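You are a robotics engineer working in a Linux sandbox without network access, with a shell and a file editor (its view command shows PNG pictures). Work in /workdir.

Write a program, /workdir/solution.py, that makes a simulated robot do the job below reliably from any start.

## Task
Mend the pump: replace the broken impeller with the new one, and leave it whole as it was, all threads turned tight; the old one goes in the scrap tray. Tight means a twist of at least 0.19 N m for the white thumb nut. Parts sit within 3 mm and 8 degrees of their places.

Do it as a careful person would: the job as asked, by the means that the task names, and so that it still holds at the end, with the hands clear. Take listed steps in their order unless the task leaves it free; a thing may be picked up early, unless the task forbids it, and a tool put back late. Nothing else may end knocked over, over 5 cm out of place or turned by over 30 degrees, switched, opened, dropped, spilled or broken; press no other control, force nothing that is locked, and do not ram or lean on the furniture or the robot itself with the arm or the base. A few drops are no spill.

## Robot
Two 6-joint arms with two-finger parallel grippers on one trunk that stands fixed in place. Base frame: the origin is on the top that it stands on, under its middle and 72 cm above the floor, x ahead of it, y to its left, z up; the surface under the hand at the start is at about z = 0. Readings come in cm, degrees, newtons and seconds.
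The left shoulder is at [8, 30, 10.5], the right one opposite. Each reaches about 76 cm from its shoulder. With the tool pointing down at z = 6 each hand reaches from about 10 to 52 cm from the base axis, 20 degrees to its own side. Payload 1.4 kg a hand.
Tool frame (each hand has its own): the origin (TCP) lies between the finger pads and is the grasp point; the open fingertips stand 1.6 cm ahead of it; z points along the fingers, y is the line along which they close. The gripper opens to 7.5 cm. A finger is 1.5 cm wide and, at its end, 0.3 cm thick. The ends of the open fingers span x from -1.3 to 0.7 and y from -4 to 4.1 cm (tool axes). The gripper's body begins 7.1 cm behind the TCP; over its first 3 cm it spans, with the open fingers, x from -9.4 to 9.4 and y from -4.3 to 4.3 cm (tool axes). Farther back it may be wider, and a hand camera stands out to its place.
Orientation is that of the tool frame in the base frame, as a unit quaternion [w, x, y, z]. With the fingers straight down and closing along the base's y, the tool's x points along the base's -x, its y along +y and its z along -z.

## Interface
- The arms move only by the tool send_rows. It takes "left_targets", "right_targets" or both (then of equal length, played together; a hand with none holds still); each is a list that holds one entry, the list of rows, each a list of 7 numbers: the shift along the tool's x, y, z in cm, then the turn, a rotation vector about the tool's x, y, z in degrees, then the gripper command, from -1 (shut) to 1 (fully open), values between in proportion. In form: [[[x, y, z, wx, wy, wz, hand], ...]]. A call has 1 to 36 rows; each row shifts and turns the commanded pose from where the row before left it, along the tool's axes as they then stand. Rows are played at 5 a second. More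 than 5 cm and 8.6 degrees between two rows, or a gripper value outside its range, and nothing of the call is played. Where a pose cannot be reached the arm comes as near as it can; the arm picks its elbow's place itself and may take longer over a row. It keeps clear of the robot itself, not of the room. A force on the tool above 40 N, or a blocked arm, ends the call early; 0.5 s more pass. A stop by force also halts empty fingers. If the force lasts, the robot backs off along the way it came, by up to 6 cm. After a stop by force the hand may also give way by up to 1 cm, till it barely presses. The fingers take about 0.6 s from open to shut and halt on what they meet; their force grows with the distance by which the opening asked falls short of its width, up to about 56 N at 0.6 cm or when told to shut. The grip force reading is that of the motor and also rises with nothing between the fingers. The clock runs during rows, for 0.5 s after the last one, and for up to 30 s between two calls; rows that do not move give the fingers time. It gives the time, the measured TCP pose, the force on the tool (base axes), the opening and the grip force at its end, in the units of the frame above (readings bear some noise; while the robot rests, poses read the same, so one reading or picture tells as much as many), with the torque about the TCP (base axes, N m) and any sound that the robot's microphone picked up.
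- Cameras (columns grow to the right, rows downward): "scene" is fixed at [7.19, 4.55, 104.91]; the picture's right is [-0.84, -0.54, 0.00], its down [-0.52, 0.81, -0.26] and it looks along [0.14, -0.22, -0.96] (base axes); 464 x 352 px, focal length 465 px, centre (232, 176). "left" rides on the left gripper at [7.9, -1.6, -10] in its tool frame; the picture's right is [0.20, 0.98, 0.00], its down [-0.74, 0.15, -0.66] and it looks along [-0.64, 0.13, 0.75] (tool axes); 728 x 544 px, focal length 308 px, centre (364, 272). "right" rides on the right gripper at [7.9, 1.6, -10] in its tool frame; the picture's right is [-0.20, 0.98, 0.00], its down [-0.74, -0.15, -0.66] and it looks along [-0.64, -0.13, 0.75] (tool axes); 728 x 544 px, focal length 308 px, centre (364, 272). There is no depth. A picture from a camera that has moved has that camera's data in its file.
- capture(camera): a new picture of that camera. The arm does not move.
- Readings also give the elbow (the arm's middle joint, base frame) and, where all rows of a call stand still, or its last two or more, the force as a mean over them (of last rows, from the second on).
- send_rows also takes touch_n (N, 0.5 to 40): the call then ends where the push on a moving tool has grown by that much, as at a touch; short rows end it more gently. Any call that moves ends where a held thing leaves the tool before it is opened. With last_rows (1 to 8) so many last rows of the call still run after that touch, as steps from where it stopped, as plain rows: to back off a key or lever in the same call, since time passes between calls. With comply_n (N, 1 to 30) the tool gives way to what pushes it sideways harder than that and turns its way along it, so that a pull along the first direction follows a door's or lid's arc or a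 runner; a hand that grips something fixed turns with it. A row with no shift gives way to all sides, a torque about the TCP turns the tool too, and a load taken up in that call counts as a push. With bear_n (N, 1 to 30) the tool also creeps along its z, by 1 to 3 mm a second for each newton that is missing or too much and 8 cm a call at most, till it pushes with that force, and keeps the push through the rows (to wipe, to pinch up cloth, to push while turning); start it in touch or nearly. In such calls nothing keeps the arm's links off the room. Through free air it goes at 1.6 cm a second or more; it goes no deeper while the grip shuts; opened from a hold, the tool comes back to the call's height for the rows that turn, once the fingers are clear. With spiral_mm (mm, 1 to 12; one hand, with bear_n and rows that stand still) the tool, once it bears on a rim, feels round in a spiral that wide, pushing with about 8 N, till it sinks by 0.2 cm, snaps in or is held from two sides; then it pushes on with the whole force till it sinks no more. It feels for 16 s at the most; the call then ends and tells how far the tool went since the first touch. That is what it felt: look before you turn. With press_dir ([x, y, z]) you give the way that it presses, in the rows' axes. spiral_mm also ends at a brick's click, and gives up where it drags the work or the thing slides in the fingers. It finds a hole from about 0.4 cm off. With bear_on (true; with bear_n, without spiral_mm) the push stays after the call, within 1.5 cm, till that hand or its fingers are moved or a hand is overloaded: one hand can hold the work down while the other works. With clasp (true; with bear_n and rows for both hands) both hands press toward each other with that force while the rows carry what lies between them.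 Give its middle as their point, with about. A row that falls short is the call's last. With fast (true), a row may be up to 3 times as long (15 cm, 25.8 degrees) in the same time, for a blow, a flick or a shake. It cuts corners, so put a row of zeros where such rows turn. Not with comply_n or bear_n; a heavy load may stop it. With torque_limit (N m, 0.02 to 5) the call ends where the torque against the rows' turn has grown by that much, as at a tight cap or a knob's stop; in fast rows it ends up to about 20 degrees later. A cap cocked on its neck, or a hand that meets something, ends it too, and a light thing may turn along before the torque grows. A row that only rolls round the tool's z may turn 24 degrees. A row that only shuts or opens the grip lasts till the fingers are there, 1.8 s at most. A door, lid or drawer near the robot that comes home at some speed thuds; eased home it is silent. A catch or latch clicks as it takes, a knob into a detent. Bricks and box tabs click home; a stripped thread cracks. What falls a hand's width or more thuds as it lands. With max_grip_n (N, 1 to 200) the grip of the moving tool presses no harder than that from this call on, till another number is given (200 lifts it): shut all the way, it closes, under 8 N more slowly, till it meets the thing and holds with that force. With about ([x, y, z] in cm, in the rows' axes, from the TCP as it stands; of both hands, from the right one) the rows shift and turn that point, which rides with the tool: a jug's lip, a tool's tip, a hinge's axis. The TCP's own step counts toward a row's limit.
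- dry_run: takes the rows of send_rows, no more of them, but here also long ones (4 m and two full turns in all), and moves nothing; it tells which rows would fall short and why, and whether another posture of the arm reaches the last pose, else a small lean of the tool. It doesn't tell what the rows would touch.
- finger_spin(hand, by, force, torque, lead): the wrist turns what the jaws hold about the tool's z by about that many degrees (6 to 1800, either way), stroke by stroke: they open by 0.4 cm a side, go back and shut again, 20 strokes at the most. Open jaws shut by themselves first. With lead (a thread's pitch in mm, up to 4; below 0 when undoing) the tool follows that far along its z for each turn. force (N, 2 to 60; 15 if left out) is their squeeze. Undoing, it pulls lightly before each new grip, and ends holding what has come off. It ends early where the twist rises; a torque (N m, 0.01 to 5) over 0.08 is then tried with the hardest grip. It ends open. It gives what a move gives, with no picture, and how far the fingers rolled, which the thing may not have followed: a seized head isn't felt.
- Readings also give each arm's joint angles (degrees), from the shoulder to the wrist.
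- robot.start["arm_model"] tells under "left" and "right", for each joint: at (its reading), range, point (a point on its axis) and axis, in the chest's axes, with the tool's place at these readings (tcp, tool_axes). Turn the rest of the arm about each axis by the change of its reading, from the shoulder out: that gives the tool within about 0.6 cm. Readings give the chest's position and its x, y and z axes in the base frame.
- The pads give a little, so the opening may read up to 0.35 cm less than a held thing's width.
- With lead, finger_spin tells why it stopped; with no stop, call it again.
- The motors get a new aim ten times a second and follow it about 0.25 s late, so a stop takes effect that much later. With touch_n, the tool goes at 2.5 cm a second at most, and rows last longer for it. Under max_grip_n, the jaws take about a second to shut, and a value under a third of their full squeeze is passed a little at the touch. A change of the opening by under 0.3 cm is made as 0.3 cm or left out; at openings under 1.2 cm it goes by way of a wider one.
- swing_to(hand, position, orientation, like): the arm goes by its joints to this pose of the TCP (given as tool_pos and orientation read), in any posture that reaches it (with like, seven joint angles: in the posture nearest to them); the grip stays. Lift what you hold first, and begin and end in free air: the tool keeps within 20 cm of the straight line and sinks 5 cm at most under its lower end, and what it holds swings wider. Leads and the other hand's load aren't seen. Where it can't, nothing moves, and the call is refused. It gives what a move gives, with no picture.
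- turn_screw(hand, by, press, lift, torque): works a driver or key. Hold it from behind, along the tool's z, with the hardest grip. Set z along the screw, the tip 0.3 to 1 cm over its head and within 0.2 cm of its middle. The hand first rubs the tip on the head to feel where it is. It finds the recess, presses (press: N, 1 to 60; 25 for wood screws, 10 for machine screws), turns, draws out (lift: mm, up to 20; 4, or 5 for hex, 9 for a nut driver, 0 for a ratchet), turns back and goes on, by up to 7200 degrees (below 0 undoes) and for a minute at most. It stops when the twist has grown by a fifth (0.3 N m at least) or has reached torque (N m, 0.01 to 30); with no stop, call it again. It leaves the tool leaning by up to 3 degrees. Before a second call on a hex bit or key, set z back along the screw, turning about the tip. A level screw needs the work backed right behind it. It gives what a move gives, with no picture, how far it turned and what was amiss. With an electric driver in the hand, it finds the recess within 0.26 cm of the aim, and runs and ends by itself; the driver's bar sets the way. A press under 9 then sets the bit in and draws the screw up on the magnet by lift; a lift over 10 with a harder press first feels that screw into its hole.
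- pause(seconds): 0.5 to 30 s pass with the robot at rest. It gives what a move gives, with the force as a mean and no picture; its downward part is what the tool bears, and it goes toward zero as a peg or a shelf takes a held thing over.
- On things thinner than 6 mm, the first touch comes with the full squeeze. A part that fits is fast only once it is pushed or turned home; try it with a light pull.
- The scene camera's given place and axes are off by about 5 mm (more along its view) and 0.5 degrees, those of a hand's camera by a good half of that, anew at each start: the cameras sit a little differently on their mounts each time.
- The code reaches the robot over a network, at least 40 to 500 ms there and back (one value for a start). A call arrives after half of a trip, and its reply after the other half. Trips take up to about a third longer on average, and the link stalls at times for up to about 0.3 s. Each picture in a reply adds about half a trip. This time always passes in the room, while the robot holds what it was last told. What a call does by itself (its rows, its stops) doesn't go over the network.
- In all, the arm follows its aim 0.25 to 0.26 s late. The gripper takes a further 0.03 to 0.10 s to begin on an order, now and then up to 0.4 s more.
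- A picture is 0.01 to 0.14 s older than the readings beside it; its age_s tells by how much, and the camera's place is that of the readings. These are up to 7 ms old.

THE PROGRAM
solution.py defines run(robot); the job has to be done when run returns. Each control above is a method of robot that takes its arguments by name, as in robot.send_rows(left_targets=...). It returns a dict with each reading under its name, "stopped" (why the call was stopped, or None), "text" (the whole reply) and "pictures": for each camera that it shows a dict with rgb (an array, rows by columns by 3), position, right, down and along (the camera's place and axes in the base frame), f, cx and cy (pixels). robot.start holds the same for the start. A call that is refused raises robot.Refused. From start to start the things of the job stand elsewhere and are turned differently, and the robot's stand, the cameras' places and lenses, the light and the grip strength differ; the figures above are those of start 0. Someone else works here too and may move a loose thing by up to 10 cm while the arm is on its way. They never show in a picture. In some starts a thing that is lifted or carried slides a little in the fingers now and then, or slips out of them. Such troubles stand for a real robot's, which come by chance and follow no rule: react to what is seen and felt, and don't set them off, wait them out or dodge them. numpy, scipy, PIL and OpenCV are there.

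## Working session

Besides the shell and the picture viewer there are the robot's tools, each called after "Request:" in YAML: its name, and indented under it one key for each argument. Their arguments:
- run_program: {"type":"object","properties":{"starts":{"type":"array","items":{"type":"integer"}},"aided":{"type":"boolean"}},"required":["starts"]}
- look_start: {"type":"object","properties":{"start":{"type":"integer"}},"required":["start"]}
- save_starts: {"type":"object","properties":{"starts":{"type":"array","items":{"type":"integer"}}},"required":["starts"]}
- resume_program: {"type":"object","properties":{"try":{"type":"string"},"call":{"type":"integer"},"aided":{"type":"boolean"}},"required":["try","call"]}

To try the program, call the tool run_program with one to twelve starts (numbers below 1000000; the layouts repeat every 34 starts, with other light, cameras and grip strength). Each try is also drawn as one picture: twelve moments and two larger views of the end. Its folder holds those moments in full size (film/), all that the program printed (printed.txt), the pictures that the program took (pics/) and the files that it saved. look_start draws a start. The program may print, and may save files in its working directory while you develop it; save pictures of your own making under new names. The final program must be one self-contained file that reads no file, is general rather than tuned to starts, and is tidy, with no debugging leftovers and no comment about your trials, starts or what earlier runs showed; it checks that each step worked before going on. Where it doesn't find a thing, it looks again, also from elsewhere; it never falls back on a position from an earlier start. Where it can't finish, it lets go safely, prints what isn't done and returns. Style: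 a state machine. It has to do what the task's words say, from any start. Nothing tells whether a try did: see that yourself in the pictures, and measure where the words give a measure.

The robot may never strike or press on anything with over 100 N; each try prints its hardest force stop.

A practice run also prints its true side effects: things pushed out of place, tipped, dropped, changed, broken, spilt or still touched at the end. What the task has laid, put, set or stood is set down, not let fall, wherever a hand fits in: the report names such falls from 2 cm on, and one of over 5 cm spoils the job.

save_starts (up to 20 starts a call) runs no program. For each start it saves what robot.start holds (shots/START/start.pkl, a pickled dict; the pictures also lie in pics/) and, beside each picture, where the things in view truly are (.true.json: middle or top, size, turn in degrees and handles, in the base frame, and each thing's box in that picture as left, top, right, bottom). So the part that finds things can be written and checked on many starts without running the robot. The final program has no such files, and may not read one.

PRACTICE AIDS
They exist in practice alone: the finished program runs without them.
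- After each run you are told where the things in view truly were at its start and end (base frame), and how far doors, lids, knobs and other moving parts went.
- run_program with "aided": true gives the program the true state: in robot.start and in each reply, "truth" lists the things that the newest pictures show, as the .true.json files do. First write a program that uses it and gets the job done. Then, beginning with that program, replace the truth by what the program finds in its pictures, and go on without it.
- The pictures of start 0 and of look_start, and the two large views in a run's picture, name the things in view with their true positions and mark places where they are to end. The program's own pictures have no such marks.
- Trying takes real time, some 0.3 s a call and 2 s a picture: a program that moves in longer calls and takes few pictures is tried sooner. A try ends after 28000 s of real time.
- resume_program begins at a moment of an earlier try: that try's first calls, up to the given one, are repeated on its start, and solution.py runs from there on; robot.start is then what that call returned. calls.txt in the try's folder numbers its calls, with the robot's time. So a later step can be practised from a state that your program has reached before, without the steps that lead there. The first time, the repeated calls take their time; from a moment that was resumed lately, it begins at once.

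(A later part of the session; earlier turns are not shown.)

```bash
cd /workdir && cat src/f3_fitter.py
```

```text
# ---------------------------------------------------------------- work on the pump

class Fitter(Handler):
    """It also takes the parts off the pump and fits them on again."""

    THREAD = 6 * 360  # degrees from a nut's seat to the end of its stud
    PITCH = 0.1
    TIGHT = 0.40      # N m as read; the wrist's own friction is about 0.07 of it

    def back_off(self):
        """Take the hand straight up from where a step has failed. A part that sticks in the pump is left there."""
        arm, part = self.arm, self.load
        if not part:
            arm.go(min(arm.gap + 1.5, 7.5))
        elif norm((arm.tool @ part.held - self.bench.pump @ part.seat)[:3, 3]) < part.entry + 0.3:
            if not self.draws(0.35):
                self.leave_in_pump()
        rise = self.bench.passing_height(self.grip[:2, 3]) + self.hang - self.grip[2, 3]
        if rise > 0:
            self.move(shifted(arm.tool, (0, 0, rise)), 2, shift=0.5, touch_n=15)

    # ---- the cover, the cap and the impellers

    def take_out(self, part):
        """Draw a part straight up out of the pump. For a cap that sits tight, the other hand holds the pump down."""
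        arm, bench = self.arm, self.bench
        z, clear = part.seat[2, 3] + part.hold, 13.0 + part.hold
        yaws = [self.outward(bench.pump[:3, 3]) + roll for roll in self.ROLLS]
        yaws = [yaw for yaw in yaws if self.can_reach(bench.pump[:2, 3], (z, clear), yaw)]
        if not yaws:
            raise Trouble(f"the {part.name} is out of reach")
        roomy = (yaw for yaw in yaws if self.other.way_to_rim(gripping(*bench.pump[:2, 3], z, yaw)))
        yaw = next(roomy, yaws[0]) if part is bench.cap else yaws[0]
        arm.go(part.width + 2.0)
        self.come_over((0, 0), bench.ceiling, yaw)
        self.glide(gripping(*bench.pump[:2, 3], z + 1, yaw), 3, shift=1.5)
        self.see_pump()
        x, y, floor = bench.pump[:3, 3]
        arm.settle(gripping(x, y, floor + z + part.proud, yaw), 0.12, 1.0)
        self.shut_on(part, shifted(bench.pump @ part.seat, (0, 0, part.proud)))
        part.proud = 0.0
        free = self.draws(0.35)
        if not free and part is bench.cap:
            with self.other.holding_pump_down():
                free = self.draws(0.7)
        if not free:
            self.leave_in_pump()
            raise Trouble(f"the {part.name} does not come out")
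        self.glide(gripping(x, y, floor + clear, yaw), 3, shift=0.6)
        self.see_load(arm.look())

    def draws(self, give):
        """Pull the load up, a little harder each time; whether it came free before the pump gave by this much."""
        arm, before = self.arm, self.arm.tool
        for lift in np.arange(0.7, 2.1, 0.15):
            stop = self.move(shifted(before, (0, 0, lift)), 2, shift=0.25)
            went, pull = (arm.tool - before)[:3, 3], -arm.force[2]
            log("drawn", arm)
            if pull < 9 and went[2] > 0.4:
                return True
            if stop or pull > 32 or (pull > 9 and norm(went) > give):
                break
        self.move(before, 2, shift=0.3)
        return False

    def bearing_depth(self, tool):
        """By how many steps the arm can bear down from this pose."""
        commands = (shifted(tool, k * downward(tool)) for k in range(1, 7))
        return len(list(takewhile(lambda command: self.arm.attains(command, 1) is not None, commands)))

    def way_to_rim(self, other_tool):
        """Tool poses that lay the shut fingers on the housing's rim, between two studs and clear of the other arm."""
        pump, obstacle = self.bench.pump, self.other.arm.body(self.other.arm.solve(other_tool))
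        options = []
        for turn, lean, roll in product(range(-50, 51, 10), (55, 64, 73), (-90, -72, 72, 90)):
            yaw = self.outward(pump[:3, 3]) + turn
            tips = shifted(upright(*polar(-2.7, yaw), RIM, yaw), pump[:3, 3]) @ pose(turn=(0, -lean, 0))
            tool = tips @ FLIP @ pose((0, 0, -1.6), (0, 0, roll))
            aside = min(norm(apply(inv(pump) @ tool, (-1.2, 0, -1.4))[:2] - stud) for stud in STUDS)
            if aside > 2.3 and (room := self.room(tool, obstacle)) > 1.5:
                options.append((min(room, 3.5) + 2 * min(aside, 3.5) + abs(roll) / 90 + self.bearing_depth(tool), tool))
        for _, tool in sorted(options, key=lambda option: -option[0]):
            back = tool @ pose((0, 0, -8))
            outlook = shifted(back, (0, 0, max(17.5 - (back @ self.arm.mount)[2, 3], 1.2)))
            way = [*self.curve(self.folded_pose(self.widest), outlook), shifted(tool @ pose((0, 0, -3)), (0, 0, 1.2))]
            if all(self.room(step, obstacle) > 1.5 for step in way[::-1]):
                return [*way, tool]
        return None

    def pump_from_aside(self):
        """The pump's pose as this arm reads it, by a look from the side."""
        view, pump, shape = self.arm.look(), self.bench.pump, self.bench.pump_outline()
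        turns = spread_over(tilt=range(-8, 9, 2), yaw=range(-6, 7, 4))
        fits = []
        for depth in view.depths(apply(pump, shape.middle), sorted(range(-4, 5), key=abs)):
            if not fits or best_of(fits).score < 0.68:
                fits.append(view.find(shape, pump, (3, 3, 3, 8, 8, 8), 110, [depth + turn for turn in turns], 5))
        fit = best_of(fits)
        log("aside", view, fit)
        log("  off by", displacement(pump, fit.place, shape.middle))
        if fit.score < 0.5 or norm(displacement(pump, fit.place, shape.middle)[:3]) > 6:
            raise Trouble(f"the {self.arm.side} camera does not find the pump's rim")
        return fit.place

    def pump_from_near(self, seen):
        """The same by a second look, from beside the rim."""
        view, shape = self.arm.look(), self.bench.pump_outline()
        steps = [depth + turn for depth in view.depths(apply(seen, shape.middle), (-0.7, 0, 0.7))
                 for turn in spread_over(tilt=(-1.5, 0, 1.5))]
        fit = view.find(shape, seen, (1, 1, 1, 2, 2, 2), 30, steps, 8)
        log("near", view, fit)
        log("  off by", displacement(seen, fit.place, shape.middle))
        return fit.place if fit.score > 0.55 else seen

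    def bear_down(self, rim):
        """Press the fingers, which stand over this pose, onto the rim. The wrist gives, and the tips stay put."""
        arm, command = self.arm, shifted(rim, (0, 0, 0.3))
        for _ in range(10):
            self.glide(command, 2, shift=0.5)
            log("holding", (offset(rim, arm.tool), (arm.tool - rim)[:3, 3], arm.force))
            *aside, rise = (arm.tool - rim)[:3, 3]
            if rise < -1.8:
                raise Trouble("the fingers have missed the pump's rim")
            command = shifted(command, downward(arm.tool) - 0.6 * np.array([*aside, 0]))
            if arm.force[2] > 12 or arm.attains(command, 1) is None:
                break

    @contextmanager
    def holding_pump_down(self):
        """Press on the housing's rim with the shut fingers, while the other hand pulls."""
        arm, way = self.arm, self.way_to_rim(self.other.arm.read)
        if way is None:
            raise Trouble("there is no room to hold the pump down")
        self.swing_folded(self.widest)
        near, rim = (inv(self.bench.pump) @ tool for tool in way[-2:])
        del way[-2:]
        try:
            self.glide(0.0, *way, 4, turn=14)
            pump = self.pump_from_aside()
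            way.append(pump @ near)
            self.glide(way[-1], 4, shift=1.5)
            rim = self.pump_from_near(pump) @ rim
            way += [shifted(rim, (0, 0, 1.2)), rim]
            self.glide(way[-2], 2, shift=1.5)
            self.bear_down(rim)
            yield
        finally:
            reached = np.argmin([norm((arm.tool - tool)[:3, 3]) for tool in way])
            first, *rest = way[max(reached - 1, 0)::-1]
            self.glide(first, 2, shift=1)
            self.glide(*rest, self.folded_pose(self.widest), 7.5, turn=14)
            self.park()

    def come_over(self, point, z, yaw):
        """Bring the empty hand over a point of the pump, as a picture from there shows it."""
        for _ in range(3):
            spot = apply(self.bench.pump, (*point[:2], 0))[:2]
            self.travel(gripping(*spot, z, yaw))
            self.see_pump(learn=True)
            if norm(apply(self.bench.pump, (*point[:2], 0))[:2] - spot) < 1.0:
                return
        raise Moved("the pump does not stay in its place")

    def over(self, goal, height):
        """The tool pose that holds the load this high over a pose in the pump."""
        return shifted(self.bench.pump @ goal, (0, 0, height)) @ inv(self.load.held)

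    def height_over(self, goal):
        return float((self.arm.tool @ self.load.held - self.bench.pump @ goal)[2, 3])

    def bring(self):
        """Carry the load over its seat; gives the nearest pose in the pump in which it fits."""
        part, bench = self.load, self.bench
        seat = bench.pump @ part.seat
        facing = yaw_of(gripping(0, 0, 0, self.outward(seat[:3, 3])) @ part.held) - yaw_of(seat)
        goals = [part.seat @ upright(0, 0, 0, facing + wrap(-facing, part.period) + k * part.period)
                 for k in (0, -1, 1, -2, 2, -3, 3)]
        top = bench.ceiling - part.seat[2, 3]
        goal = next((g for g in goals if self.is_free(self.over(g, 0)) and self.is_free(self.over(g, top))), goals[0])
        outside = [tool for tool in self.best_route(self.over(goal, top))
                   if norm((tool @ part.held - bench.pump)[:2, 3]) > part.radius + 7]
        if outside and not part.small:
            self.travel(outside[-1], 2)
            self.check_load()
        self.travel(self.over(goal, top))
        self.see_pump(self.check_load(), learn=True)
        return goal

    def line_up(self, goal):
        """Hold the load over its stud or shaft, by pictures that show both, and lower it till they meet."""
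        arm, entry = self.arm, self.load.entry
        self.glide(self.over(goal, entry + 1.1), 2, shift=1.5)
        for _ in range(3):
            arm.settle(self.over(goal, entry + 0.8), 0.1)
            self.see_pump(self.check_load())
            log("lined", (offset(self.bench.pump @ goal, arm.tool @ self.load.held), arm.reply["clock"]))
            error = self.over(goal, entry) @ inv(arm.tool)
            if norm((error @ arm.tool - arm.tool)[:2, 3]) < 0.3 and norm(turn_of(error)) < 1.0:
                break
        self.sink(goal, entry + 0.35)
        self.see_pump(self.check_load())
        log("lined", (offset(self.bench.pump @ goal, arm.tool @ self.load.held), arm.reply["clock"]))
        self.sink(goal, entry - 0.2)
        log("sunk", (offset(self.bench.pump @ goal, arm.tool @ self.load.held), arm.force))

    def sink(self, goal, height):
        """Lower the load in small steps, each of which also steers it back over the goal."""
        arm = self.arm
        for _ in range(8):
            *aside, rise = (self.over(goal, height) - arm.tool)[:3, 3]
            if norm(aside) > 1.2:
                raise Trouble(f"the {self.load.name} is no longer over its place")
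            if rise > -0.08 or arm.force[2] > 7:
                break
            self.move(shifted(arm.aim, (*(0.7 * np.array(aside)), -0.17 if norm(aside) < 0.2 else -0.05)), 2)

    def press(self, goal, force, seconds, **options):
        """Push the load straight down; gives its height over the goal."""
        self.arm.push(force, seconds, **options)
        self.check_grip()
        log("press", self.arm)
        log("height", round(self.height_over(goal), 2))
        return self.height_over(goal)

    def enter(self, goal, holds=lambda: True):
        """Bring the load down onto its stud or shaft, feeling round for it if need be; whether it went on, and holds.

        A picture misjudges depth most. Where the load lands beside its hole, the height of landing tells by how much.
        """
        part = self.load
        self.line_up(goal)
        height = landed = self.press(goal, 5, 1.4)
        if landed > part.inside:
            height = self.press(goal, 8, 1, spiral_mm=6)
        if height < max(part.inside, landed - 0.18) and holds():
            return True
        part.misjudged += np.clip(part.entry - landed, -0.3, 0.3)
        self.move(shifted(self.arm.aim, (0, 0, 0.9)), 2, shift=0.3)
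        return False

    def fit_in(self, push):
        """Put the load on its shaft or studs and push it home. The cap has to be heard to snap in."""
        part, goal = self.load, self.bring()
        self.arm.heard = ""

        def is_down():
            return "snap" in self.arm.heard if part is self.bench.cap else self.height_over(goal) < 0.4

        if not any(self.enter(goal) for _ in range(4)):
            raise Trouble(f"the {part.name} does not go on")
        self.press(goal, push, 1.5 + 0.6 * self.height_over(goal))
        if not is_down():
            self.press(goal, min(push + 6, 30), 1, spiral_mm=4)
        if not is_down():
            raise Trouble(f"the {part.name} does not go home")
        self.leave_in_pump()

    def leave_in_pump(self):
        part, arm = self.load, self.arm
        part.fitted, part.berth, self.load = True, None, None
        arm.go(part.width + 1.6, 1, shifted(arm.aim, (0, 0, part.height - part.hold + 0.8)), 4, shift=1.5)

    def is_home(self, part):
        """See from over a fitted part how far it stands proud of its seat."""
        view = self.arm.look()
        self.see_pump(view)
        seat, steps = self.bench.pump @ part.seat, spread_over(z=np.arange(-0.2, part.entry + 0.4, 0.1))
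        fit = view.find(part.outline, seat, (0.05, 0.05, 1, 1, 1, 3), 0, steps)
        log("seated", view, fit)
        log("proud", offset(seat, fit.place))
        part.missed = fit.score < 0.45
        part.proud = 0.0 if part.missed else max(offset(seat, fit.place)[2], 0.0)
        return not part.missed and part.proud < 0.2

    def look_at_seat(self, part):
        """See whether a part that was missed is in the pump after all; if not, it is lost."""
        spot = (self.bench.pump @ part.seat)[:2, 3]
        yaw = self.best_yaw(spot, [self.bench.ceiling])
        self.arm.go(7.5)
        self.come_over(part.seat[:2, 3], self.bench.ceiling, self.outward(spot) if yaw is None else yaw)
        self.is_home(part)
        if part.missed:
            part.place, part.fitted, part.lost, part.fallen = self.bench.pump @ part.seat, False, True, True

    # ---- the thumb nuts

    def stud(self, nut):
        """The point at which the fingertips hold a nut on its stud."""
        rise = self.PITCH * np.clip(nut.undone, 0, self.THREAD) / 360
        return apply(self.bench.pump @ nut.seat, (0, 0, nut.hold + rise))

    def swing(self, nut):
        """The least, middle and greatest yaw at which the hand can turn a nut on its stud."""
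        centre = self.stud(nut)
        middle = self.best_yaw(centre, (8.7, 13.8))
        if middle is None:
            raise Trouble(f"{nut.name} is out of reach")
        ends = []
        for way in (-10, 10):
            yaw = middle
            while abs(yaw + way - self.outward(centre)) < 101 and self.can_reach(centre, (8.7, 10.6), yaw + way):
                yaw += way
            ends.append(yaw)
        if ends[1] - ends[0] < 30:
            raise Trouble(f"there is no room to turn {nut.name}")
        return ends[0], middle, ends[1]

    def yaw_about(self, centre):
        """The hand's yaw, counted from the direction of a point from the arm's foot."""
        return self.outward(centre) + wrap(yaw_of(self.grip) - self.outward(centre))

    def arc(self, centre, z, yaw, rate, start=None):
        """Tool poses round an upright line to this height and yaw, from the hand's own or the start's."""
        start = start or (self.grip[2, 3], self.yaw_about(centre))
        count = int(np.ceil(abs(yaw - start[1]) / rate + 1e-6))
        return [gripping(*centre[:2], *step) for step in np.linspace(start, (z, yaw), count + 1)[1:]]

    def stroke(self, nut, start, end, look=False, rate=14, **options):
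        """Grip the nut at the yaw start and turn it to the yaw end; gives why it stopped.

        The open hand swings back above the nut: lower down, the fingers' backs would catch the cover's spout.
        """
        centre, clear = self.stud(nut), (self.stud(nut)[2] + 1.4, self.yaw_about(self.stud(nut)))
        ready = [3.9, gripping(*centre[:2], *clear), *self.arc(centre, clear[0], start, 22, clear), gripping(*centre, start), 2]
        if look:
            self.glide(*ready, 2, turn=24)
            self.see_pump()
            centre = self.stud(nut)
            ready = [gripping(*centre, start)]
        rise = self.PITCH * (end - start) / 360
        turning = [*self.arc(centre, centre[2] + rise, end, rate, (centre[2], start)), 1]
        if options:
            self.glide(*ready, 0.0, turn=24)
            stop = self.move(*turning, turn=rate + 0.4, **options)
        else:
            stop = self.glide(*ready, 0.0, *turning, turn=24)
        log("stroke", self.arm)
        nut.missed = abs(self.arm.gap - nut.width) > 0.35
        if nut.missed:
            raise Trouble(f"the fingers did not get {nut.name}")
        nut.undone = max(nut.undone + self.yaw_about(centre) - start, 0.0)
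        return stop

    def comes_off(self):
        """Pull on the gripped nut, a little more each time; whether it follows."""
        before, aim, tool = self.grip[2, 3], self.arm.aim, self.arm.tool
        for lift in (0.45, 0.7, 0.95, 1.2, 1.45):
            self.move(shifted(aim, (0, 0, lift + before - (aim @ inv(LEANING))[2, 3])), 2, shift=0.25)
            log("pull", self.arm)
            if self.arm.force[2] < -6:
                break
            if self.grip[2, 3] - before > 0.55:
                return True
        self.move(shifted(aim, (0, 0, (tool - aim)[2, 3])))
        return False

    def reach_down_to(self, nut, middle, yaw):
        """Bring the open fingers round a nut on its stud, at this yaw."""
        self.arm.go(4.0)
        self.come_over(nut.seat[:2, 3], 12.5, middle)
        centre = self.stud(nut)
        self.glide(*self.arc(centre, 10.8, yaw, 20), 2, turn=24)
        self.glide(gripping(*centre, yaw), 1, shift=1)

    def unscrew(self, nut):
        """Turn a nut off its stud and lift it."""
        low, middle, high = self.swing(nut)
        self.reach_down_to(nut, middle, low)
        for count in range(int(1.5 * self.THREAD / (high - low))):
            self.stroke(nut, low, high, look=count % 4 == 1)
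            if nut.undone > self.THREAD - 280 and self.comes_off():
                break
        else:
            raise Trouble(f"{nut.name} does not come off")
        nut.fitted, nut.undone, self.load = False, self.THREAD, nut
        nut.held = nut.gripped = inv(LEANING) @ upright(0, 0, -nut.hold)
        centre, z = self.stud(nut), self.grip[2, 3] + 0.5
        self.glide(gripping(*centre[:2], z, high), *self.arc(centre, 13.8, middle, 14, (z, high)), 1, turn=24)

    def start_thread(self):
        """Set the nut in the hand on its stud and turn it till it holds."""
        nut, arm = self.load, self.arm
        low, middle, high = self.swing(nut)
        start, end = min(middle + 60, high), max(middle - 60, low)

        def holds():
            axis = pose((arm.tool @ nut.held)[:3, 3])
            turns = [upright(0, 0, self.PITCH * angle / 360 - 0.1, angle)
                     for angle in np.linspace(0, end - start, int((start - end) / 12) + 1)]
            self.move(*(axis @ turn @ inv(axis) @ arm.aim for turn in turns), 1, turn=24)
            log("started", arm)
            return not self.comes_off()

        self.bring()
        for _ in range(4):
            self.glide(*self.arc(self.stud(nut), 10.8, start, 14), 2, turn=24)
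            facing = yaw_of(arm.tool @ nut.held) - yaw_of(self.bench.pump)
            if self.enter(nut.seat @ upright(0, 0, 0, facing), holds):
                nut.fitted, nut.berth, nut.undone, self.load = True, None, self.THREAD + end - start, None
                return
        raise Trouble(f"{nut.name} does not take its thread")

    def run_down(self, nut):
        """Turn a started nut till it bears on the cover."""
        low, _, high = self.swing(nut)
        for count in range(int(1.5 * self.THREAD / (high - low))):
            rate = 8 if nut.undone - (high - low) < 320 else 14
            if self.stroke(nut, high, low, count % 4 == 0, rate, torque_limit=0.25):
                log("undone", round(nut.undone))
                return
        raise Trouble(f"{nut.name} does not come to its seat")

    def tighten(self, nut):
        """Turn a seated nut on in small steps till the wrist feels it tight."""
        arm = self.arm
        low, middle, high = self.swing(nut)
        start = min(max(middle + 20, low + 70), high)
        self.stroke(nut, start, start - 4, rate=4)
        centre = self.stud(nut)
        for yaw in np.arange(start - 8, low - 1, -3.0):
            self.move(gripping(*centre, yaw), 1)
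            log("twist", arm)
            if arm.torque[2] > self.TIGHT:
                break
        else:
            raise Trouble(f"{nut.name} does not get tight")
        arm.go(4.0, 1, gripping(*centre[:2], centre[2] + 2.2, yaw), 4, shift=1.5)
```

```bash
cd /workdir && cat src/g_job.py
```

```text
# ---------------------------------------------------------------- the job, as a state machine

class Job:
    """Each state is a method that does one step, checks it and gives the next state.

    When a step fails, the recovery states bring hands and parts into order and then take it up again.
    """

    TRIES = 7

    def __init__(self, robot):
        self.robot, self.bench = robot, Bench()
        self.workers = [Fitter(Arm(robot, side), self.bench) for side in ("right", "left")]
        self.main, self.helper = self.workers
        self.main.other, self.helper.other = self.helper, self.main
        self.done = set()           # the parts that are where they are to end
        self.surveyed = False       # whether the pump and the trays are known to be where they were seen
        self.state = self.survey
        self.step = self.fetch_spare  # the state of the job itself that is due
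        self.failures = 0

    def run(self):
        while self.state:
            log("STATE", self)
            try:
                working = self.state == self.step
                self.state = self.state()
                if working:
                    self.step, self.failures = self.state, 0
            except Exception as trouble:
                log("TRACE", trouble)
                print(f"{self.state.__name__}: {trouble}")
                self.surveyed &= not isinstance(trouble, Moved)
                self.failures += 1
                self.state = self.back_off if self.failures < self.TRIES else self.give_up

    def use(self, worker):
        """Make way for an arm."""
        worker.other.park()
        worker.unfold()
        worker.check_camera()
        return worker

    def fetch(self, part, worker, for_pump=True):
        """Have an arm pick a part up; if it lies beyond that arm's reach, the other sets it nearer."""
        self.bring_near(part, worker)
        self.use(worker).pick_up(part, for_pump)

    def bring_near(self, part, worker):
        effort = worker.effort(part)
        if effort and worker.other.effort(part) + 2 < effort:
            self.use(worker.other).pick_up(part, for_pump=False)
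            worker.other.lay_down(worker)

    # ---- getting ready

    def look(self):
        return View(self.robot.capture(camera="scene")["pictures"]["scene"])

    def survey(self):
        """Find the things on the table, moving the arms where they hide one."""
        bench, first = self.bench, self.bench.leaflet is None or self.bench.shelf is None
        missing = [bench.find_pump, bench.scrap.find, bench.spares.find] + [bench.find_leaflet] * first
        for worker, inward in [(None, 0), *((worker, inward) for inward in (0, 30, 60) for worker in self.workers)]:
            if worker and (worker.arm.side == "right" or bench.shelf is not None):
                worker.stand_by(inward, 20)
            for look in [self.look] + ([worker.arm.look] if inward else []):
                view = look()
                missing = [find for find in missing if not find(view)]
                if first:
                    bench.place_shelf()
                if not missing:
                    return self.get_ready
        raise Moved("the pump, the leaflet or a tray is not to be seen")

    def get_ready(self):
        """Give the pump to the nearer arm, and calibrate that arm on it."""
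        bench, from_afar = self.bench, self.bench.pump
        self.main, self.helper = sorted(self.workers, key=lambda w: norm(bench.pump[:2, 3] - w.arm.base))
        for worker in self.workers:
            worker.waiting = worker.arm.body(worker.arm.solve(worker.folded_pose(worker.rest_azimuth)))
        self.use(self.main).calibrate()
        shift = (*(bench.pump - from_afar)[:2, 3], 0)
        for tray in (bench.scrap, bench.spares):
            tray.place = shifted(tray.place, shift) if norm(shift) < 3.5 else tray.place
        if bench.new.gripped is None:
            bench.new.place = bench.spares.place @ pose((0, 0, Tray.FLOOR))
        self.surveyed = True
        return self.put_in_order

    def scrap_spot(self, worker):
        """A spot in the scrap tray that this arm reaches, or None."""
        centre = self.bench.scrap.place[:2, 3]
        spots = (centre - polar(nearer, worker.outward(centre)) for nearer in (0, 2))
        return next((spot for spot in spots if worker.reaches(spot, self.bench.old)), None)

    def fetch_spare(self):
        """Get the new impeller within the main arm's reach, and plan where the other parts will lie."""
        bench = self.bench
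        self.bring_near(bench.new, self.main)
        self.use(self.main)
        if self.scrap_spot(self.main) is None:
            self.main.free_spot(bench.old, self.helper)
        for part in (bench.cover, *bench.nuts, bench.cap):
            self.main.free_spot(part)
            log("berth", part.berth)
        return self.take_off_nut

    # ---- taking the pump apart

    def take_off_nut(self):
        nut = next((nut for nut in self.bench.nuts if nut.fitted), None)
        if nut is None:
            return self.take_off_cover
        self.use(self.main).unscrew(nut)
        self.main.lay_down()
        return self.take_off_nut

    def lay_aside(self, part, other=None):
        if part.fitted:
            self.use(self.main).take_out(part)
            self.main.lay_down(other)

    def take_off_cover(self):
        self.lay_aside(self.bench.cover)
        return self.take_off_cap

    def take_off_cap(self):
        self.lay_aside(self.bench.cap)
        return self.scrap_old_impeller

    def scrap_old_impeller(self):
        old, tray = self.bench.old, self.bench.scrap
        worker = next((w for w in (self.main, self.helper) if self.scrap_spot(w) is not None), None)
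        if worker is None:
            raise Moved("the scrap tray is out of reach")
        if worker is self.helper:
            self.lay_aside(old, self.helper)
        if old.fitted:
            self.use(worker).take_out(old)
        elif not tray.holds(old):
            self.fetch(old, worker, for_pump=False)
        for _ in range(3):
            if worker.load:
                spot = self.scrap_spot(worker)
                if spot is None or not tray.find(worker.hold_over(spot)):
                    raise Moved("the scrap tray is not where it was")
                if outside_box(tray.place, (*spot, 0), 2.8, 2.8) < 0:
                    worker.set_down(spot)
        if worker.load or not tray.holds(old):
            raise Trouble("the old impeller is not in the scrap tray")
        self.done.add(old)
        return self.fit_new_impeller

    # ---- putting it together

    def put_on(self, part, push):
        if part.fitted:
            self.use(self.main).take_out(part)
            self.main.lay_down()
        self.fetch(part, self.main)
        self.main.fit_in(push)
        if not self.main.is_home(part):
            raise Trouble(f"the {part.name} is not home")
        self.done.add(part)

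    def fit_new_impeller(self):
        self.put_on(self.bench.new, 8)
        return self.fit_cap

    def fit_cap(self):
        self.put_on(self.bench.cap, 28)
        return self.fit_cover

    def fit_cover(self):
        self.put_on(self.bench.cover, 8)
        return self.screw_on_nut

    def screw_on_nut(self):
        nut = next((nut for nut in self.bench.nuts if nut not in self.done), None)
        if nut is None:
            return self.stand_clear
        main = self.use(self.main)
        if nut.fitted and self.failures > 2:
            main.unscrew(nut)
            main.lay_down()
        if nut.fitted:
            main.reach_down_to(nut, *main.swing(nut)[1:])
        else:
            self.fetch(nut, main)
            main.start_thread()
        main.run_down(nut)
        main.tighten(nut)
        if not main.is_home(nut) and nut.undone > 300:
            raise Trouble(f"{nut.name} is not home")
        self.done.add(nut)
        return self.screw_on_nut

    def stand_clear(self):
        for worker in self.workers:
            worker.park()
        print("The pump is mended.")

    # ---- when a step has failed

    def back_off(self):
        for worker in self.workers:
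            if worker.arm.checked and not worker.folded:
                worker.back_off()
        return self.put_in_order if self.surveyed else self.survey

    def put_in_order(self):
        """Empty the hands, find any lost part, and take it out of the way if it lies on the pump or in a tray."""
        bench = self.bench
        for worker in self.workers:
            if worker.load:
                self.use(worker).lay_down()
        for part in bench.parts:
            if part.fitted and part.missed and part not in self.done:
                self.use(self.main).look_at_seat(part)
            if part.lost:
                workers = sorted(self.workers, key=lambda w: w.parked)
                if not any(self.use(worker).search(part) for worker in workers):
                    raise Trouble(f"the {part.name} is not to be found")
            tray = {bench.old: bench.scrap, bench.new: bench.spares}.get(part)
            if not part.fallen or bench.floor(part.spot) == 0 or (tray and tray.holds(part)):
                continue
            *aside, rise = offset(bench.pump @ part.seat, part.place)[:3]
            if part.standing and norm(aside) < 0.7 and -0.7 < rise < part.entry + 0.2:
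                part.fitted, part.undone, part.proud, part.place, part.fallen = True, Fitter.THREAD, max(rise, 0), None, False
                self.use(self.main).unscrew(part) if part in bench.nuts else self.use(self.main).take_out(part)
            else:
                self.fetch(part, self.main, for_pump=False)
            self.main.lay_down()
        return self.step

    def give_up(self):
        """Set down what the hands hold, take them away and say what is left to do."""
        for worker in self.workers:
            if not worker.arm.checked:
                continue
            with suppress(Exception):
                if worker.load:
                    worker.back_off()
                if worker.load:
                    worker.lay_down()
            with suppress(Exception):
                if worker.load:
                    worker.let_down(self.bench.floor(worker.grip[:2, 3]))
                worker.back_off()
                worker.park()
        left = [part.name for part in self.bench.parts if part not in self.done]
        print(f"Stopped at {self.step.__name__}. Not done: {', '.join(left) or 'taking the hands away'}.")


def run(robot):
    Job(robot).run()
```

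```bash
cd /workdir && cat src/a_geometry.py src/d_arm.py && cat dev/mock.py dev/t66.py dev/inj.py
```

```text
from contextlib import contextmanager, suppress
from functools import cached_property
from itertools import islice, product, takewhile
from typing import NamedTuple

import cv2
import numpy as np
from scipy.spatial.distance import cdist
from scipy.spatial.transform import Rotation


# ---------------------------------------------------------------- geometry
# Lengths are in cm, angles in degrees, poses are 4 x 4 matrices.

def pose(position=(0, 0, 0), turn=(0, 0, 0)):
    """The pose with this position and this rotation vector."""
    T = np.eye(4)
    T[:3, :3] = Rotation.from_rotvec(np.radians(turn)).as_matrix()
    T[:3, 3] = position
    return T


def upright(x, y, z, yaw=0.0):
    return pose((x, y, z), (0, 0, yaw))


def inv(T):
    out = np.eye(4)
    out[:3, :3] = T[:3, :3].T
    out[:3, 3] = -T[:3, :3].T @ T[:3, 3]
    return out


def apply(T, points):
    return np.asarray(points, float) @ T[:3, :3].T + T[:3, 3]


def turn_of(T):
    return np.degrees(Rotation.from_matrix(T[:3, :3]).as_rotvec())


def yaw_of(T):
    return float(np.degrees(np.arctan2(T[1, 0] - T[0, 1], T[0, 0] + T[1, 1])))


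def tilt_of(T):
    return float(np.degrees(np.arccos(np.clip(T[2, 2], -1, 1))))


def wrap(angle, period=360.0):
    return (angle + period / 2) % period - period / 2


def bearing(vector):
    return float(np.degrees(np.arctan2(vector[1], vector[0])))


def polar(radius, angle):
    return radius * np.array([np.cos(np.radians(angle)), np.sin(np.radians(angle))])


def shifted(T, shift):
    """T moved along the base's axes."""
    return pose(shift) @ T


def displaced(T, step, about):
    """T shifted by step[:3] and turned by step[3:], in the base's axes, about one of its own points."""
    point = apply(T, about)
    return pose(point + step[:3], step[3:]) @ pose(-point) @ T


def displacement(A, B, about):
    """The step by which A is displaced to B."""
    return np.concatenate([apply(B, about) - apply(A, about), turn_of(B @ inv(A))])


def offset(A, B):
    """Shift and turn that take A to B, in A's axes."""
    D = inv(A) @ B
    return np.concatenate([D[:3, 3], turn_of(D)])


def norm(vector):
    return float(np.linalg.norm(vector))


FLIP = pose(turn=(0, 180, 0))


def pointing_down(x, y, z, yaw):
    """A tool pose with the fingers down; the hand's camera looks out along the bearing yaw."""
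    return upright(x, y, z, yaw) @ FLIP


def leaning(lean):
    """The tool leaning out by this angle, with its pads round the z axis and its tips at z = 0."""
    c, s = polar(1, lean)
    return pose((-0.1 * c - 1.1 * s, 0, 1.6 * c + max(0.6 * s, -0.45 * s)), (0, -lean, 0)) @ FLIP


def gripping(x, y, z, yaw, lean=15):
    """A tool pose with the pads round the upright line (x, y) and the tips at height z.

    The usual lean keeps the fingers' slanted backs clear of the pump and eases the wrist.
    """
    return upright(x, y, z, yaw) @ leaning(lean)


LEANING = gripping(0, 0, 0, 0)


def downward(tool):
    """A step down, across the fingers."""
    step = tool[:3, 2] * tool[2, 2] - (0, 0, 1)
    return 0.75 * step / norm(step)


# ---------------------------------------------------------------- an arm

class Trouble(Exception):
    """A step did not work."""


class Moved(Trouble):
    """The pump or a tray is not where it was."""


class Lost(Trouble):
    """A loose part is not where it was."""


class Arm:
    """One arm. Its methods take true poses; pictures of level things correct its readings."""

    JOINTS = (0, 1, 3, 4, 5, 6)
    STIFFNESS = 26.0  # N for each cm that the command lies beyond the tool

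    def __init__(self, robot, side):
        self.robot, self.side = robot, side
        self.mirror = 1 if side == "right" else -1
        model = robot.start["arm_model"][side]
        chest = np.array(robot.start["chest position"], float)
        self.home = np.array(model["at"], float)[list(self.JOINTS)]
        self.limits = np.array(model["range"], float)[list(self.JOINTS)]
        self.axes = np.array(model["axis"], float)[list(self.JOINTS)]
        self.pivots = np.array(model["point"], float)[list(self.JOINTS)] + chest
        turn = Rotation.from_matrix(np.array(model["tool_axes"], float).T).as_rotvec()
        self.home_tool = pose(chest + model["tcp"], np.degrees(turn))
        self.base = self.pivots[0, :2]
        self.errors = np.zeros(12)  # each joint's offset, and its sag under the hand's weight
        self.sightings = []
        ahead = pointing_down(*(self.base + (34, 0)), 11.4, 0)
        self.datum = self.influence(self.solve(ahead), ahead[:3, 3]) * np.c_[[1, 1, 0, 0, 0, 0]]
        self.heard = ""
        self.note(robot.start)
        self.command = self.read.copy()
        self.hand = 1.0
        self.given_mount = inv(self.read) @ camera_pose(robot.start["pictures"][side])
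        self.mount = self.given_mount  # the camera's pose on the hand,
        self.checked = False           # and whether that has been measured

    # ---- readings and kinematics

    def note(self, reply):
        self.reply = reply
        w, x, y, z = reply[self.side + "_orientation"]
        self.read = pose(reply[self.side + "_tool_pos"], np.degrees(Rotation.from_quat([x, y, z, w]).as_rotvec()))
        self.joints = np.array(reply[self.side + "_joint angles"], float)[list(self.JOINTS)]
        self.gap = reply[self.side + "_finger_gap"]
        self.force = np.array(reply[self.side + "_force"], float)
        self.torque = np.array(reply[self.side + "_wrist_torque"], float)
        self.heard += str(reply.get("heard", ""))
        return reply

    def chain(self, joints):
        """The tool's pose, and the joints' axes and pivots, at these joint angles."""
        T, axes, pivots = np.eye(4), [], []
        for axis, pivot, angle in zip(self.axes, self.pivots, joints - self.home):
            axes.append(T[:3, :3] @ axis)
            pivots.append(apply(T, pivot))
            T = T @ pose(pivot, axis * angle) @ pose(-pivot)
        return T @ self.home_tool, np.array(axes), np.array(pivots)

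    def influence(self, joints, point):
        """How a point on the tool shifts and turns for each unit of self.errors."""
        tool, axes, pivots = self.chain(joints)
        motion = np.vstack([np.radians(np.cross(axes, point - pivots)).T, axes.T])
        load = (np.cross(apply(tool, (-3, 0, -11)) - pivots, (0, 0, -1)) * axes).sum(1) / 30
        return np.hstack([motion, motion * load])

    def sensitivity(self, joints, point):
        """The same as against the readings, whose x and y are right with the hand straight ahead."""
        return self.influence(joints, point) - self.datum

    def correction(self, joints):
        """What takes a read pose to the true one at these joint angles."""
        tcp = self.chain(joints)[0][:3, 3]
        error = self.sensitivity(joints, tcp) @ self.errors
        return pose(tcp + error[:3], error[3:]) @ pose(-tcp)

    @property
    def tool(self):
        return self.correction(self.joints) @ self.read

    def solve(self, target):
        """The joint angles, elbow up, whose reading is the target; None if out of reach."""
        wrist = apply(target, (-4.3, 0, -13))[:2] - self.base
        swing = bearing(wrist) * self.axes[0, 2]
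        roll = wrap(bearing(wrist) - bearing(-target[:2, 0]))
        joints = np.array([swing, 2.0 * (norm(wrist) - 27), 90 - 1.5 * (norm(wrist) - 30), 75, 90, roll])
        for _ in range(25):
            tool, axes, pivots = self.chain(joints)
            error = np.concatenate([target[:3, 3] - tool[:3, 3], turn_of(target @ inv(tool))])
            if norm(error) < 0.01:
                return joints
            motion = np.vstack([np.radians(np.cross(axes, tool[:3, 3] - pivots)).T, axes.T])
            step = np.linalg.solve(motion.T @ motion + 1e-4 * np.eye(6), motion.T @ error)
            joints = joints + step * min(1.0, 20 / np.abs(step).max())
        return None

    def as_read(self, target):
        """The reading at which the tool truly is at the target, and its joint angles."""
        joints = self.solve(target)
        if joints is None:
            return inv(self.correction(self.joints)) @ target, None
        goal = inv(self.correction(joints)) @ target
        return goal, self.solve(goal)

    def attains(self, target, margin):
        """The joint angles at a true pose; None unless they keep this far from their stops."""
        joints = self.as_read(target)[1]
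        if joints is None or np.minimum(joints - self.limits[:, 0], self.limits[:, 1] - joints).min() < margin:
            return None
        return joints

    def body(self, joints):
        """Spheres (x, y, z, radius) that take in the arm and its hand, all but the fingers."""
        tool, _, pivots = self.chain(joints)
        pieces = ((np.linspace(pivots[1], pivots[2], 5), 4.0), (np.linspace(pivots[2], pivots[3], 9), np.linspace(6, 4.5, 9)),
                  (pivots[4:], 6.0), (apply(tool, HAND), 1.5))
        return np.vstack([np.insert(points, 3, radius, axis=1) for points, radius in pieces])

    def learn(self, view, outline, place, floor, anchored=False):
        """Fit the joints' errors to all sightings of things that stand level on a floor of known height.

        Anchored sightings are all of one thing in one place. Corrects the view, and gives the place anew.
        """
        middle = pose(outline.middle)
        noise = np.array([0.12, 0.12, 0.06 + 0.2 / outline.size, 2.2 / outline.size, 2.2 / outline.size, 0.5])
        weights = np.array([anchored, anchored, 1, 1, 1, anchored]) / noise
        self.sightings.append((view.joints, inv(view.correction) @ place @ middle, floor + middle[2, 3], weights))
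        rows = [np.diag(1 / np.array([1.5] * 6 + [0.2, 1.0, 1.5, 1.5, 0.7, 0.3] + [3.0, 3.0, 6.0]))]
        values = [np.zeros(15)]
        for joints, seen, height, weights in self.sightings:
            first = self.sightings[0][1] if weights[0] else seen
            level = upright(*first[:2, 3], height, yaw_of(first))
            slope = np.hstack([self.sensitivity(joints, seen[:3, 3]), -np.eye(6)[:, [0, 1, 5]]])
            rows.append(slope * weights[:, None])
            values.append(np.concatenate([(level - seen)[:3, 3], turn_of(level @ inv(seen))]) * weights)
        self.errors = np.linalg.lstsq(np.vstack(rows), np.concatenate(values), rcond=None)[0][:12]
        change = self.correction(view.joints) @ inv(view.correction)
        view.camera, view.tool, view.correction = change @ view.camera, change @ view.tool, change @ view.correction
        return change @ place

    # ---- pictures

    def look(self):
        picture = self.robot.capture(camera=self.side)["pictures"][self.side]
        view = View(picture, self.tool @ self.mount, self.tool, self.gap)
        view.joints, view.correction = self.joints, self.correction(self.joints)
        return view

    def prospect(self, tool):
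        """What a picture would take in from this tool pose."""
        return View(self.robot.start["pictures"][self.side], tool @ self.mount, tool, 7.5)

    def find_fingers(self):
        """Measure how the camera sits on the hand, from the open fingers' outline."""
        picture = self.robot.capture(camera=self.side)["pictures"][self.side]
        given = self.given_mount
        view = View(picture, given)
        steps = [(*(given[:3, 2] * d), 0, 0, 0) for d in np.arange(-0.9, 1, 0.3)]
        shape = finger_outline(self.mirror)
        fit = view.find(shape, np.eye(4), (0.5, 0.5, 0.5, 0.01, 0.01, 0.01), 19, steps)
        log("fingers", (round(fit.score, 2), fit.place[:3, 3]))
        if fit.score > 0.7:
            self.mount, self.checked = shifted(given, -fit.place[:3, 3]), True

    # ---- motion

    def rows(self, steps, shift, turn):
        """Rows from the present command on. A step is a pose, an opening (float) or a wait (int)."""
        rows, here, hand = [], self.command, self.hand
        for step in steps:
            if isinstance(step, int):
                rows += [[0.0] * 6 + [hand]] * step
            elif isinstance(step, float):
                hand = round(float(np.clip(step / 3.75 - 1, -1, 1)), 2)
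                rows.append([0.0] * 6 + [hand])
            else:
                start, whole = here, offset(here, self.as_read(step)[0])
                count = int(np.ceil(max(norm(whole[:3]) / shift, norm(whole[3:]) / turn, 1e-6)))
                for k in range(1, count + 1):
                    row = np.round(offset(here, start @ pose(whole[:3] * k / count, whole[3:] * k / count)), 2)
                    rows.append([*map(float, row), hand])
                    here = here @ pose(row[:3], row[3:])
        return rows

    def go(self, *steps, shift=3.0, turn=8.0, **options):
        """Play the steps, with straight lines between poses; gives why it stopped, or None."""
        rows = self.rows(steps, shift, turn)
        if turn > 8.5:
            options["fast"] = True
        for first in range(0, len(rows), 36):
            part = rows[first:first + 36]
            reply = self.note(self.robot.send_rows(**{self.side + "_targets": [part]}, **options))
            for row in part:
                self.command = self.command @ pose(row[:3], row[3:6])
            self.hand = part[-1][6]
            stop = reply["stopped"] or next((key for key in reply if "out of reach" in key), None)
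            if stop:
                self.command = self.read.copy()
                return stop
        return None

    def push(self, force, seconds, **options):
        """Bear straight down. That leaves the command just under the tool, and aside with it if it felt round."""
        here, under = (self.as_read(shifted(self.tool, (0, 0, z)))[0] for z in (0, -1))
        down = [round(float(value), 3) for value in offset(here, under)[:3]]
        if not self.go(int(5 * seconds), bear_n=force, press_dir=down, **options):
            went = (self.read - self.command)[:3, 3] * (1 if "spiral_mm" in options else (0, 0, 1))
            self.command = shifted(self.command, went - (0, 0, force / self.STIFFNESS))

    def trim(self):
        """In free air the tool rests close to its command; if it doesn't, take up the command from the reading."""
        lag = offset(self.read, self.command)
        if norm(lag[:3]) > 1.0 or norm(lag[3:]) > 3.0:
            log("trim", lag)
            self.command = self.read.copy()

    @property
    def aim(self):
        """The true pose that the present command stands for."""
        return self.correction(self.joints) @ self.command

    def settle(self, target, within=0.06, lean=0.7, tries=6):
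        """Correct the command until the tool rests at the target."""
        for _ in range(tries):
            error = offset(self.tool, target)
            away = target[:3, 3] - self.tool[:3, 3]
            if norm(away[:2]) < within and abs(away[2]) < 2 * within and norm(error[3:]) < lean:
                break
            aim = self.aim @ pose(0.7 * error[:3], 0.5 * error[3:])
            if norm((aim - self.tool)[:3, 3]) > 2.2 or self.go(aim, 3):
                raise Trouble(f"the {self.side} hand is held up")


"""Offline control-flow check: perfect arm, perfect vision, crude contacts. usage: mock.py layouts..."""
import sys,os,io,time,traceback,contextlib
from t16 import *
import lib
lib.KEEP[0]=False; lib.checkpoint=lambda *a,**k:None
_log=[]; ROUTES=[]
def mlog(tag,x=None,*a):
    if isinstance(x,Exception) and not isinstance(x,Trouble): traceback.print_exc()
    if tag=='route': ROUTES.append((x[0],x[1])+((np.round(x[2]).tolist(),) if x[1] else ()))
    _log.append((tag,x.state.__name__ if type(x).__name__=='Job' else ''))
lib.log=mlog
class Mock:
    Refused=type("Refused",(Exception,),{})
    def __init__(s,i,tight=True):
        s.start=mk(i).start; s.r=dict(s.start); s.t=0; s.n=0; s.tight=tight; s.held=False; s.notes=[]; s.minapart=99; s.minshelf=99
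    def bind(s,job):
        s.job=job; s.W={w.arm.side:w for w in job.workers}; s.T={k:w.arm.read.copy() for k,w in s.W.items()}; s.J={k:w.arm.joints.copy() for k,w in s.W.items()}
    def capture(s,camera):
        p=dict(s.start['pictures'][camera]); s.t+=0.6; s.n+=1
        if camera!='scene':
            C=s.T[camera]@s.W[camera].arm.given_mount; p.update(position=C[:3,3],right=C[:3,0],down=C[:3,1],along=C[:3,2])
        return dict(s.r,pictures={camera:p})
    def send_rows(s,**k):
        side='left' if 'left_targets' in k else 'right'; rows=k[side+'_targets'][0]; w=s.W[side]; a=w.arm; b=s.job.bench; T=s.T[side]; s.n+=1
        assert 1<=len(rows)<=36; m=3 if k.get('fast') else 1; stop=None; r={x:v for x,v in s.r.items() if 'out of reach' not in x}; gap=r[side+'_finger_gap']
        tq=0; F=np.zeros(3)
        for row in rows:
            if norm(row[:3])>5*m or norm(row[3:6])>8.6*m: raise s.Refused('row too long')
            N=T@pose(row[:3],row[3:6]); j=a.solve(N); s.t+=0.2
            if j is None or np.minimum(j-a.limits[:,0],a.limits[:,1]-j).min()<0: r['out of reach']=1; s.notes.append(f'OOR {s.job.state.__name__} {side} {f6(N)} {j}'); break
            up=(N-T)[2,3]; P=w.load
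            if P and k.get('touch_n') and up<0 and P.lowest(N@P.held)<b.floor((N@P.held)[:2,3]): stop='touch'; break
            T=N; s.J[side]=j; o=s.W['left' if side=='right' else 'right']
            if b.shelf is not None and not w.arm.chain(j)[0][2,2]>-0.6: 
                sr=b.shelf_room(a.body(j))
                if sr<s.minshelf: s.minshelf=sr; s.where=[f.name for f in traceback.extract_stack()[-7:-3]]+[f6(T),int(np.argmin(np.linalg.norm(np.maximum(b.shelf-a.body(j)[:,:3],0),axis=1)-a.body(j)[:,3]))]
            s.minapart=min(s.minapart,apart(a.body(j),o.arm.body(s.J[o.arm.side])))
            want=(row[6]+1)*3.75
            near=[p for p in b.parts if p is P or (p.fitted or p.place is not None) and norm(apply(b.pump@p.seat if p.fitted else p.place,(0,0,p.hold))-(T@inv(LEANING))[:3,3])<1.2] if b.pump is not None else []
            gap=max([want]+[p.width for p in near])
            for nut in b.nuts:
                if nut in near and nut.fitted and gap<2.5:
                    nut._u=getattr(nut,'_u',0)-row[5]*(-1)*(-1) if False else getattr(nut,'_u',0)+turn_of(T@inv(T@inv(pose(row[:3],row[3:6]))))[2]
                    tq=0.07+0.0135*max(-nut._u,0)
                    if k.get('torque_limit') and tq>k['torque_limit']: stop='torque'; nut._u=0
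            if stop: break
        if k.get('bear_n'):
            if w.load:
                P=w.load; h=(T@P.held)[2,3]-P.seat[2,3]-b.pump[2,3]-(0.6 if P in b.nuts else 0); T=shifted(T,(0,0,-h)); P._u=2160-120
            s.J[side]=a.solve(T)
        s.T[side]=T
        if k.get('bear_n'): s.T[side]=shifted(T,(0,0,-k['bear_n']/26))
        if w.load is b.cap and s.tight:
            lift=(T@b.cap.held)[2,3]-9.5
            if s.held and lift*26>24: s.tight=False
            else: F[2]=-min(26*lift,19.5+s.held*9); T=shifted(T,(0,0,F[2]/26))
        if w.folded and b.pump is not None:
            tip=apply(T,(0,0,1.6)); depth=RIM-tip[2] if norm(tip[:2]-b.pump[:2,3])<9 else 0
            if depth>0: F[2]=3.5*depth; T=shifted(T,(0,0,depth))
            s.held=F[2]>10
        r['heard']='snap' if k.get('bear_n',0)>20 else ''
        r[side+'_force']=F; q=Rotation.from_matrix(T[:3,:3]).as_quat(); ja=np.zeros(7); ja[list(a.JOINTS)]=s.J[side]; s.t+=0.8
        r.update({side+'_tool_pos':T[:3,3],side+'_orientation':[q[3],*q[:3]],side+'_joint angles':ja,side+'_finger_gap':gap,side+'_wrist_torque':[0,0,tq],'stopped':stop,'clock':s.t,'text':''})
        s.r=r; return r
good=lambda place:Fit(place,100,.9,.9)
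View.find=lambda s,o,prior,*a,**k:good(prior)
View.locate=lambda s,o,prior,*a,**k:good(prior)
Bench.is_part=lambda *a:True
def comes_off(s):
    n=min(s.bench.nuts,key=lambda n:norm(s.stud(n)-s.grip[:3,3])); return getattr(n,'_u',0)>=2160
Fitter.comes_off=comes_off
def play(i,**k):
    R=Mock(i,**k); J=Job(R); R.bind(J); v,T=shot(i); b=J.bench
    def fp(view): b.pump=T['drain pump body']; return True
    def fl(view): b.leaflet=T['pump leaflet']@upright(0,0,0,90)@upright(-9.65,0,0); return True
    def ft(tray,n):
        def f(view): tray.place=upright(*T[n][:2,3],0,yaw_of(T[n])); return R.n>1 or i%2 or tray is b.spares
        return f
    b.find_pump,b.find_leaflet,b.scrap.find,b.spares.find=fp,fl,ft(b.scrap,'scrap tray'),ft(b.spares,'blue spares tray')
    out=io.StringIO(); t=time.time()
    try:
        with contextlib.redirect_stdout(out): J.run()
    except Exception: traceback.print_exc()
    print(i,f'sim {R.t:.0f}s calls {R.n} cpu {time.time()-t:.0f}s apart {R.minapart:.1f} shelf {R.minshelf:.1f}',out.getvalue().replace('\n',' | ')[:400],R.notes[:2],R.where if R.minshelf<2.3 else "",[r[0] for r in ROUTES],[r for r in ROUTES if r[1]][:3],flush=True); ROUTES.clear()
if __name__=='__main__':
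    for i in map(int,sys.argv[1:]): play(i)
import sys,glob,re,io,contextlib,pickle
from lib import *
import lib
lib.KEEP[0]=False
class U(pickle.Unpickler):
    def find_class(s,m,n):
        if m=='sol' and n=='_spy': return lambda:None
        return globals()[n] if m=='sol' else super().find_class(m,n)
def job_at(d,n):
    fs=sorted(f for f in glob.glob(d+'/state_*') if int(f.split('_')[2])<n)
    job,_=U(open(fs[-1],'rb')).load(); B=Bench()
    for p,q in zip(job.bench.parts,B.parts):
        for k,v in vars(q).items():
            if k in ('tilts','warmth','outline','leeway') or not hasattr(p,k): setattr(p,k,v)
    import types
    for w in job.workers: w.arm.robot=types.SimpleNamespace(start=pickle.load(open('shots/7/start.pkl','rb')))
    return job
if __name__=='__main__':
  for f,src,k,spot in [('runs/030_start428/v189_thumb_nut_3.pkl','runs/029_start428',2,(35.9,-31))]+[(f,'runs/029_start423',4,(33,-28)) for f in sorted(glob.glob('runs/029_start423/v2[45]*_search.pkl'))]:
    v,d=loadv(f); job=job_at(src,174 if k==2 else 243); p=job.bench.parts[k]
    o=io.StringIO()
    with contextlib.redirect_stdout(o): fit=job.main.make_out(v,p,[np.array([*spot,0])] if k==2 else [s for s in grid((10,50),(-50,10),4) if v.shows(s[None])[0]],6 if k==2 else 4,p.tilts)
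    print(f[5:],fit and (round(fit.score,2),round(tilt_of(fit.place)),apply(fit.place,p.outline.middle)),re.findall(r'warmth (.*)',o.getvalue()))
# practice only: open the fingers on purpose while carrying, to exercise the recovery
_travel=Mover.travel; _INJ={}
def _plan(w):
    s=w.arm.robot.start; p=next(t for t in s['truth'] if 'body' in t['name'])['centre']
    key=min(PLANS,key=lambda k:norm(np.array(k)-p[:2])); _INJ['todo']=list(PLANS[key]); print('plan',key,_INJ['todo'])
def _inj_travel(self,target,rest=4):
    if 'todo' not in _INJ: _plan(self)
    p=self.load
    if p:
        inward=norm((target@p.held-self.bench.pump)[:2,3])<6.5
        outward=norm((self.arm.tool@p.held-self.bench.pump)[:2,3])<6.5
        for item in _INJ['todo']:
            name,way,dist=item
            if name==p.name and (inward if way=='in' else outward and not inward):
                _INJ['todo'].remove(item); path=self.best_route(target)
                k=int(np.argmin([abs(norm((t@p.held-self.bench.pump)[:2,3])-dist) for t in path]))
                self.arm.go(path[0],1,*path[1:k+1],p.width+1.0,1,0.0,2,shift=3.0,turn=14)
                print('DROP',item,f6(self.grip)); self.check_grip()
    return _travel(self,target,rest)
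Mover.travel=_inj_travel
PLANS={(27.3,-12.8):[('thumb nut 1','out',5.4),('cover','out',14)],
(26.1,-7.8):[('thumb nut 2','out',8),('cap','out',0)],
(25.0,-5.0):[('thumb nut 3','out',11),('old impeller','out',14)],
(21.5,-5.2):[('cover','out',4)],
(25.9,-4.2):[('new impeller','in',3),('thumb nut 2','in',3)],
(29.8,-14.3):[('cap','in',2.5),('thumb nut 1','out',14)],
(20.9,-7.8):[('cover','in',9),('thumb nut 3','out',7)],
(24.1,19.6):[('old impeller','out',6),('thumb nut 1','out',9)],
(35.1,18.8):[('cap','out',6),('new impeller','in',9)],
(18.2,-6.4):[('thumb nut 1','out',12),('thumb nut 2','out',12),('cap','out',12)],
(27.0,-11.5):[('cover','out',0),('cap','in',9)],
(35.8,-16.1):[('old impeller','out',0),('thumb nut 3','in',8)]}
```

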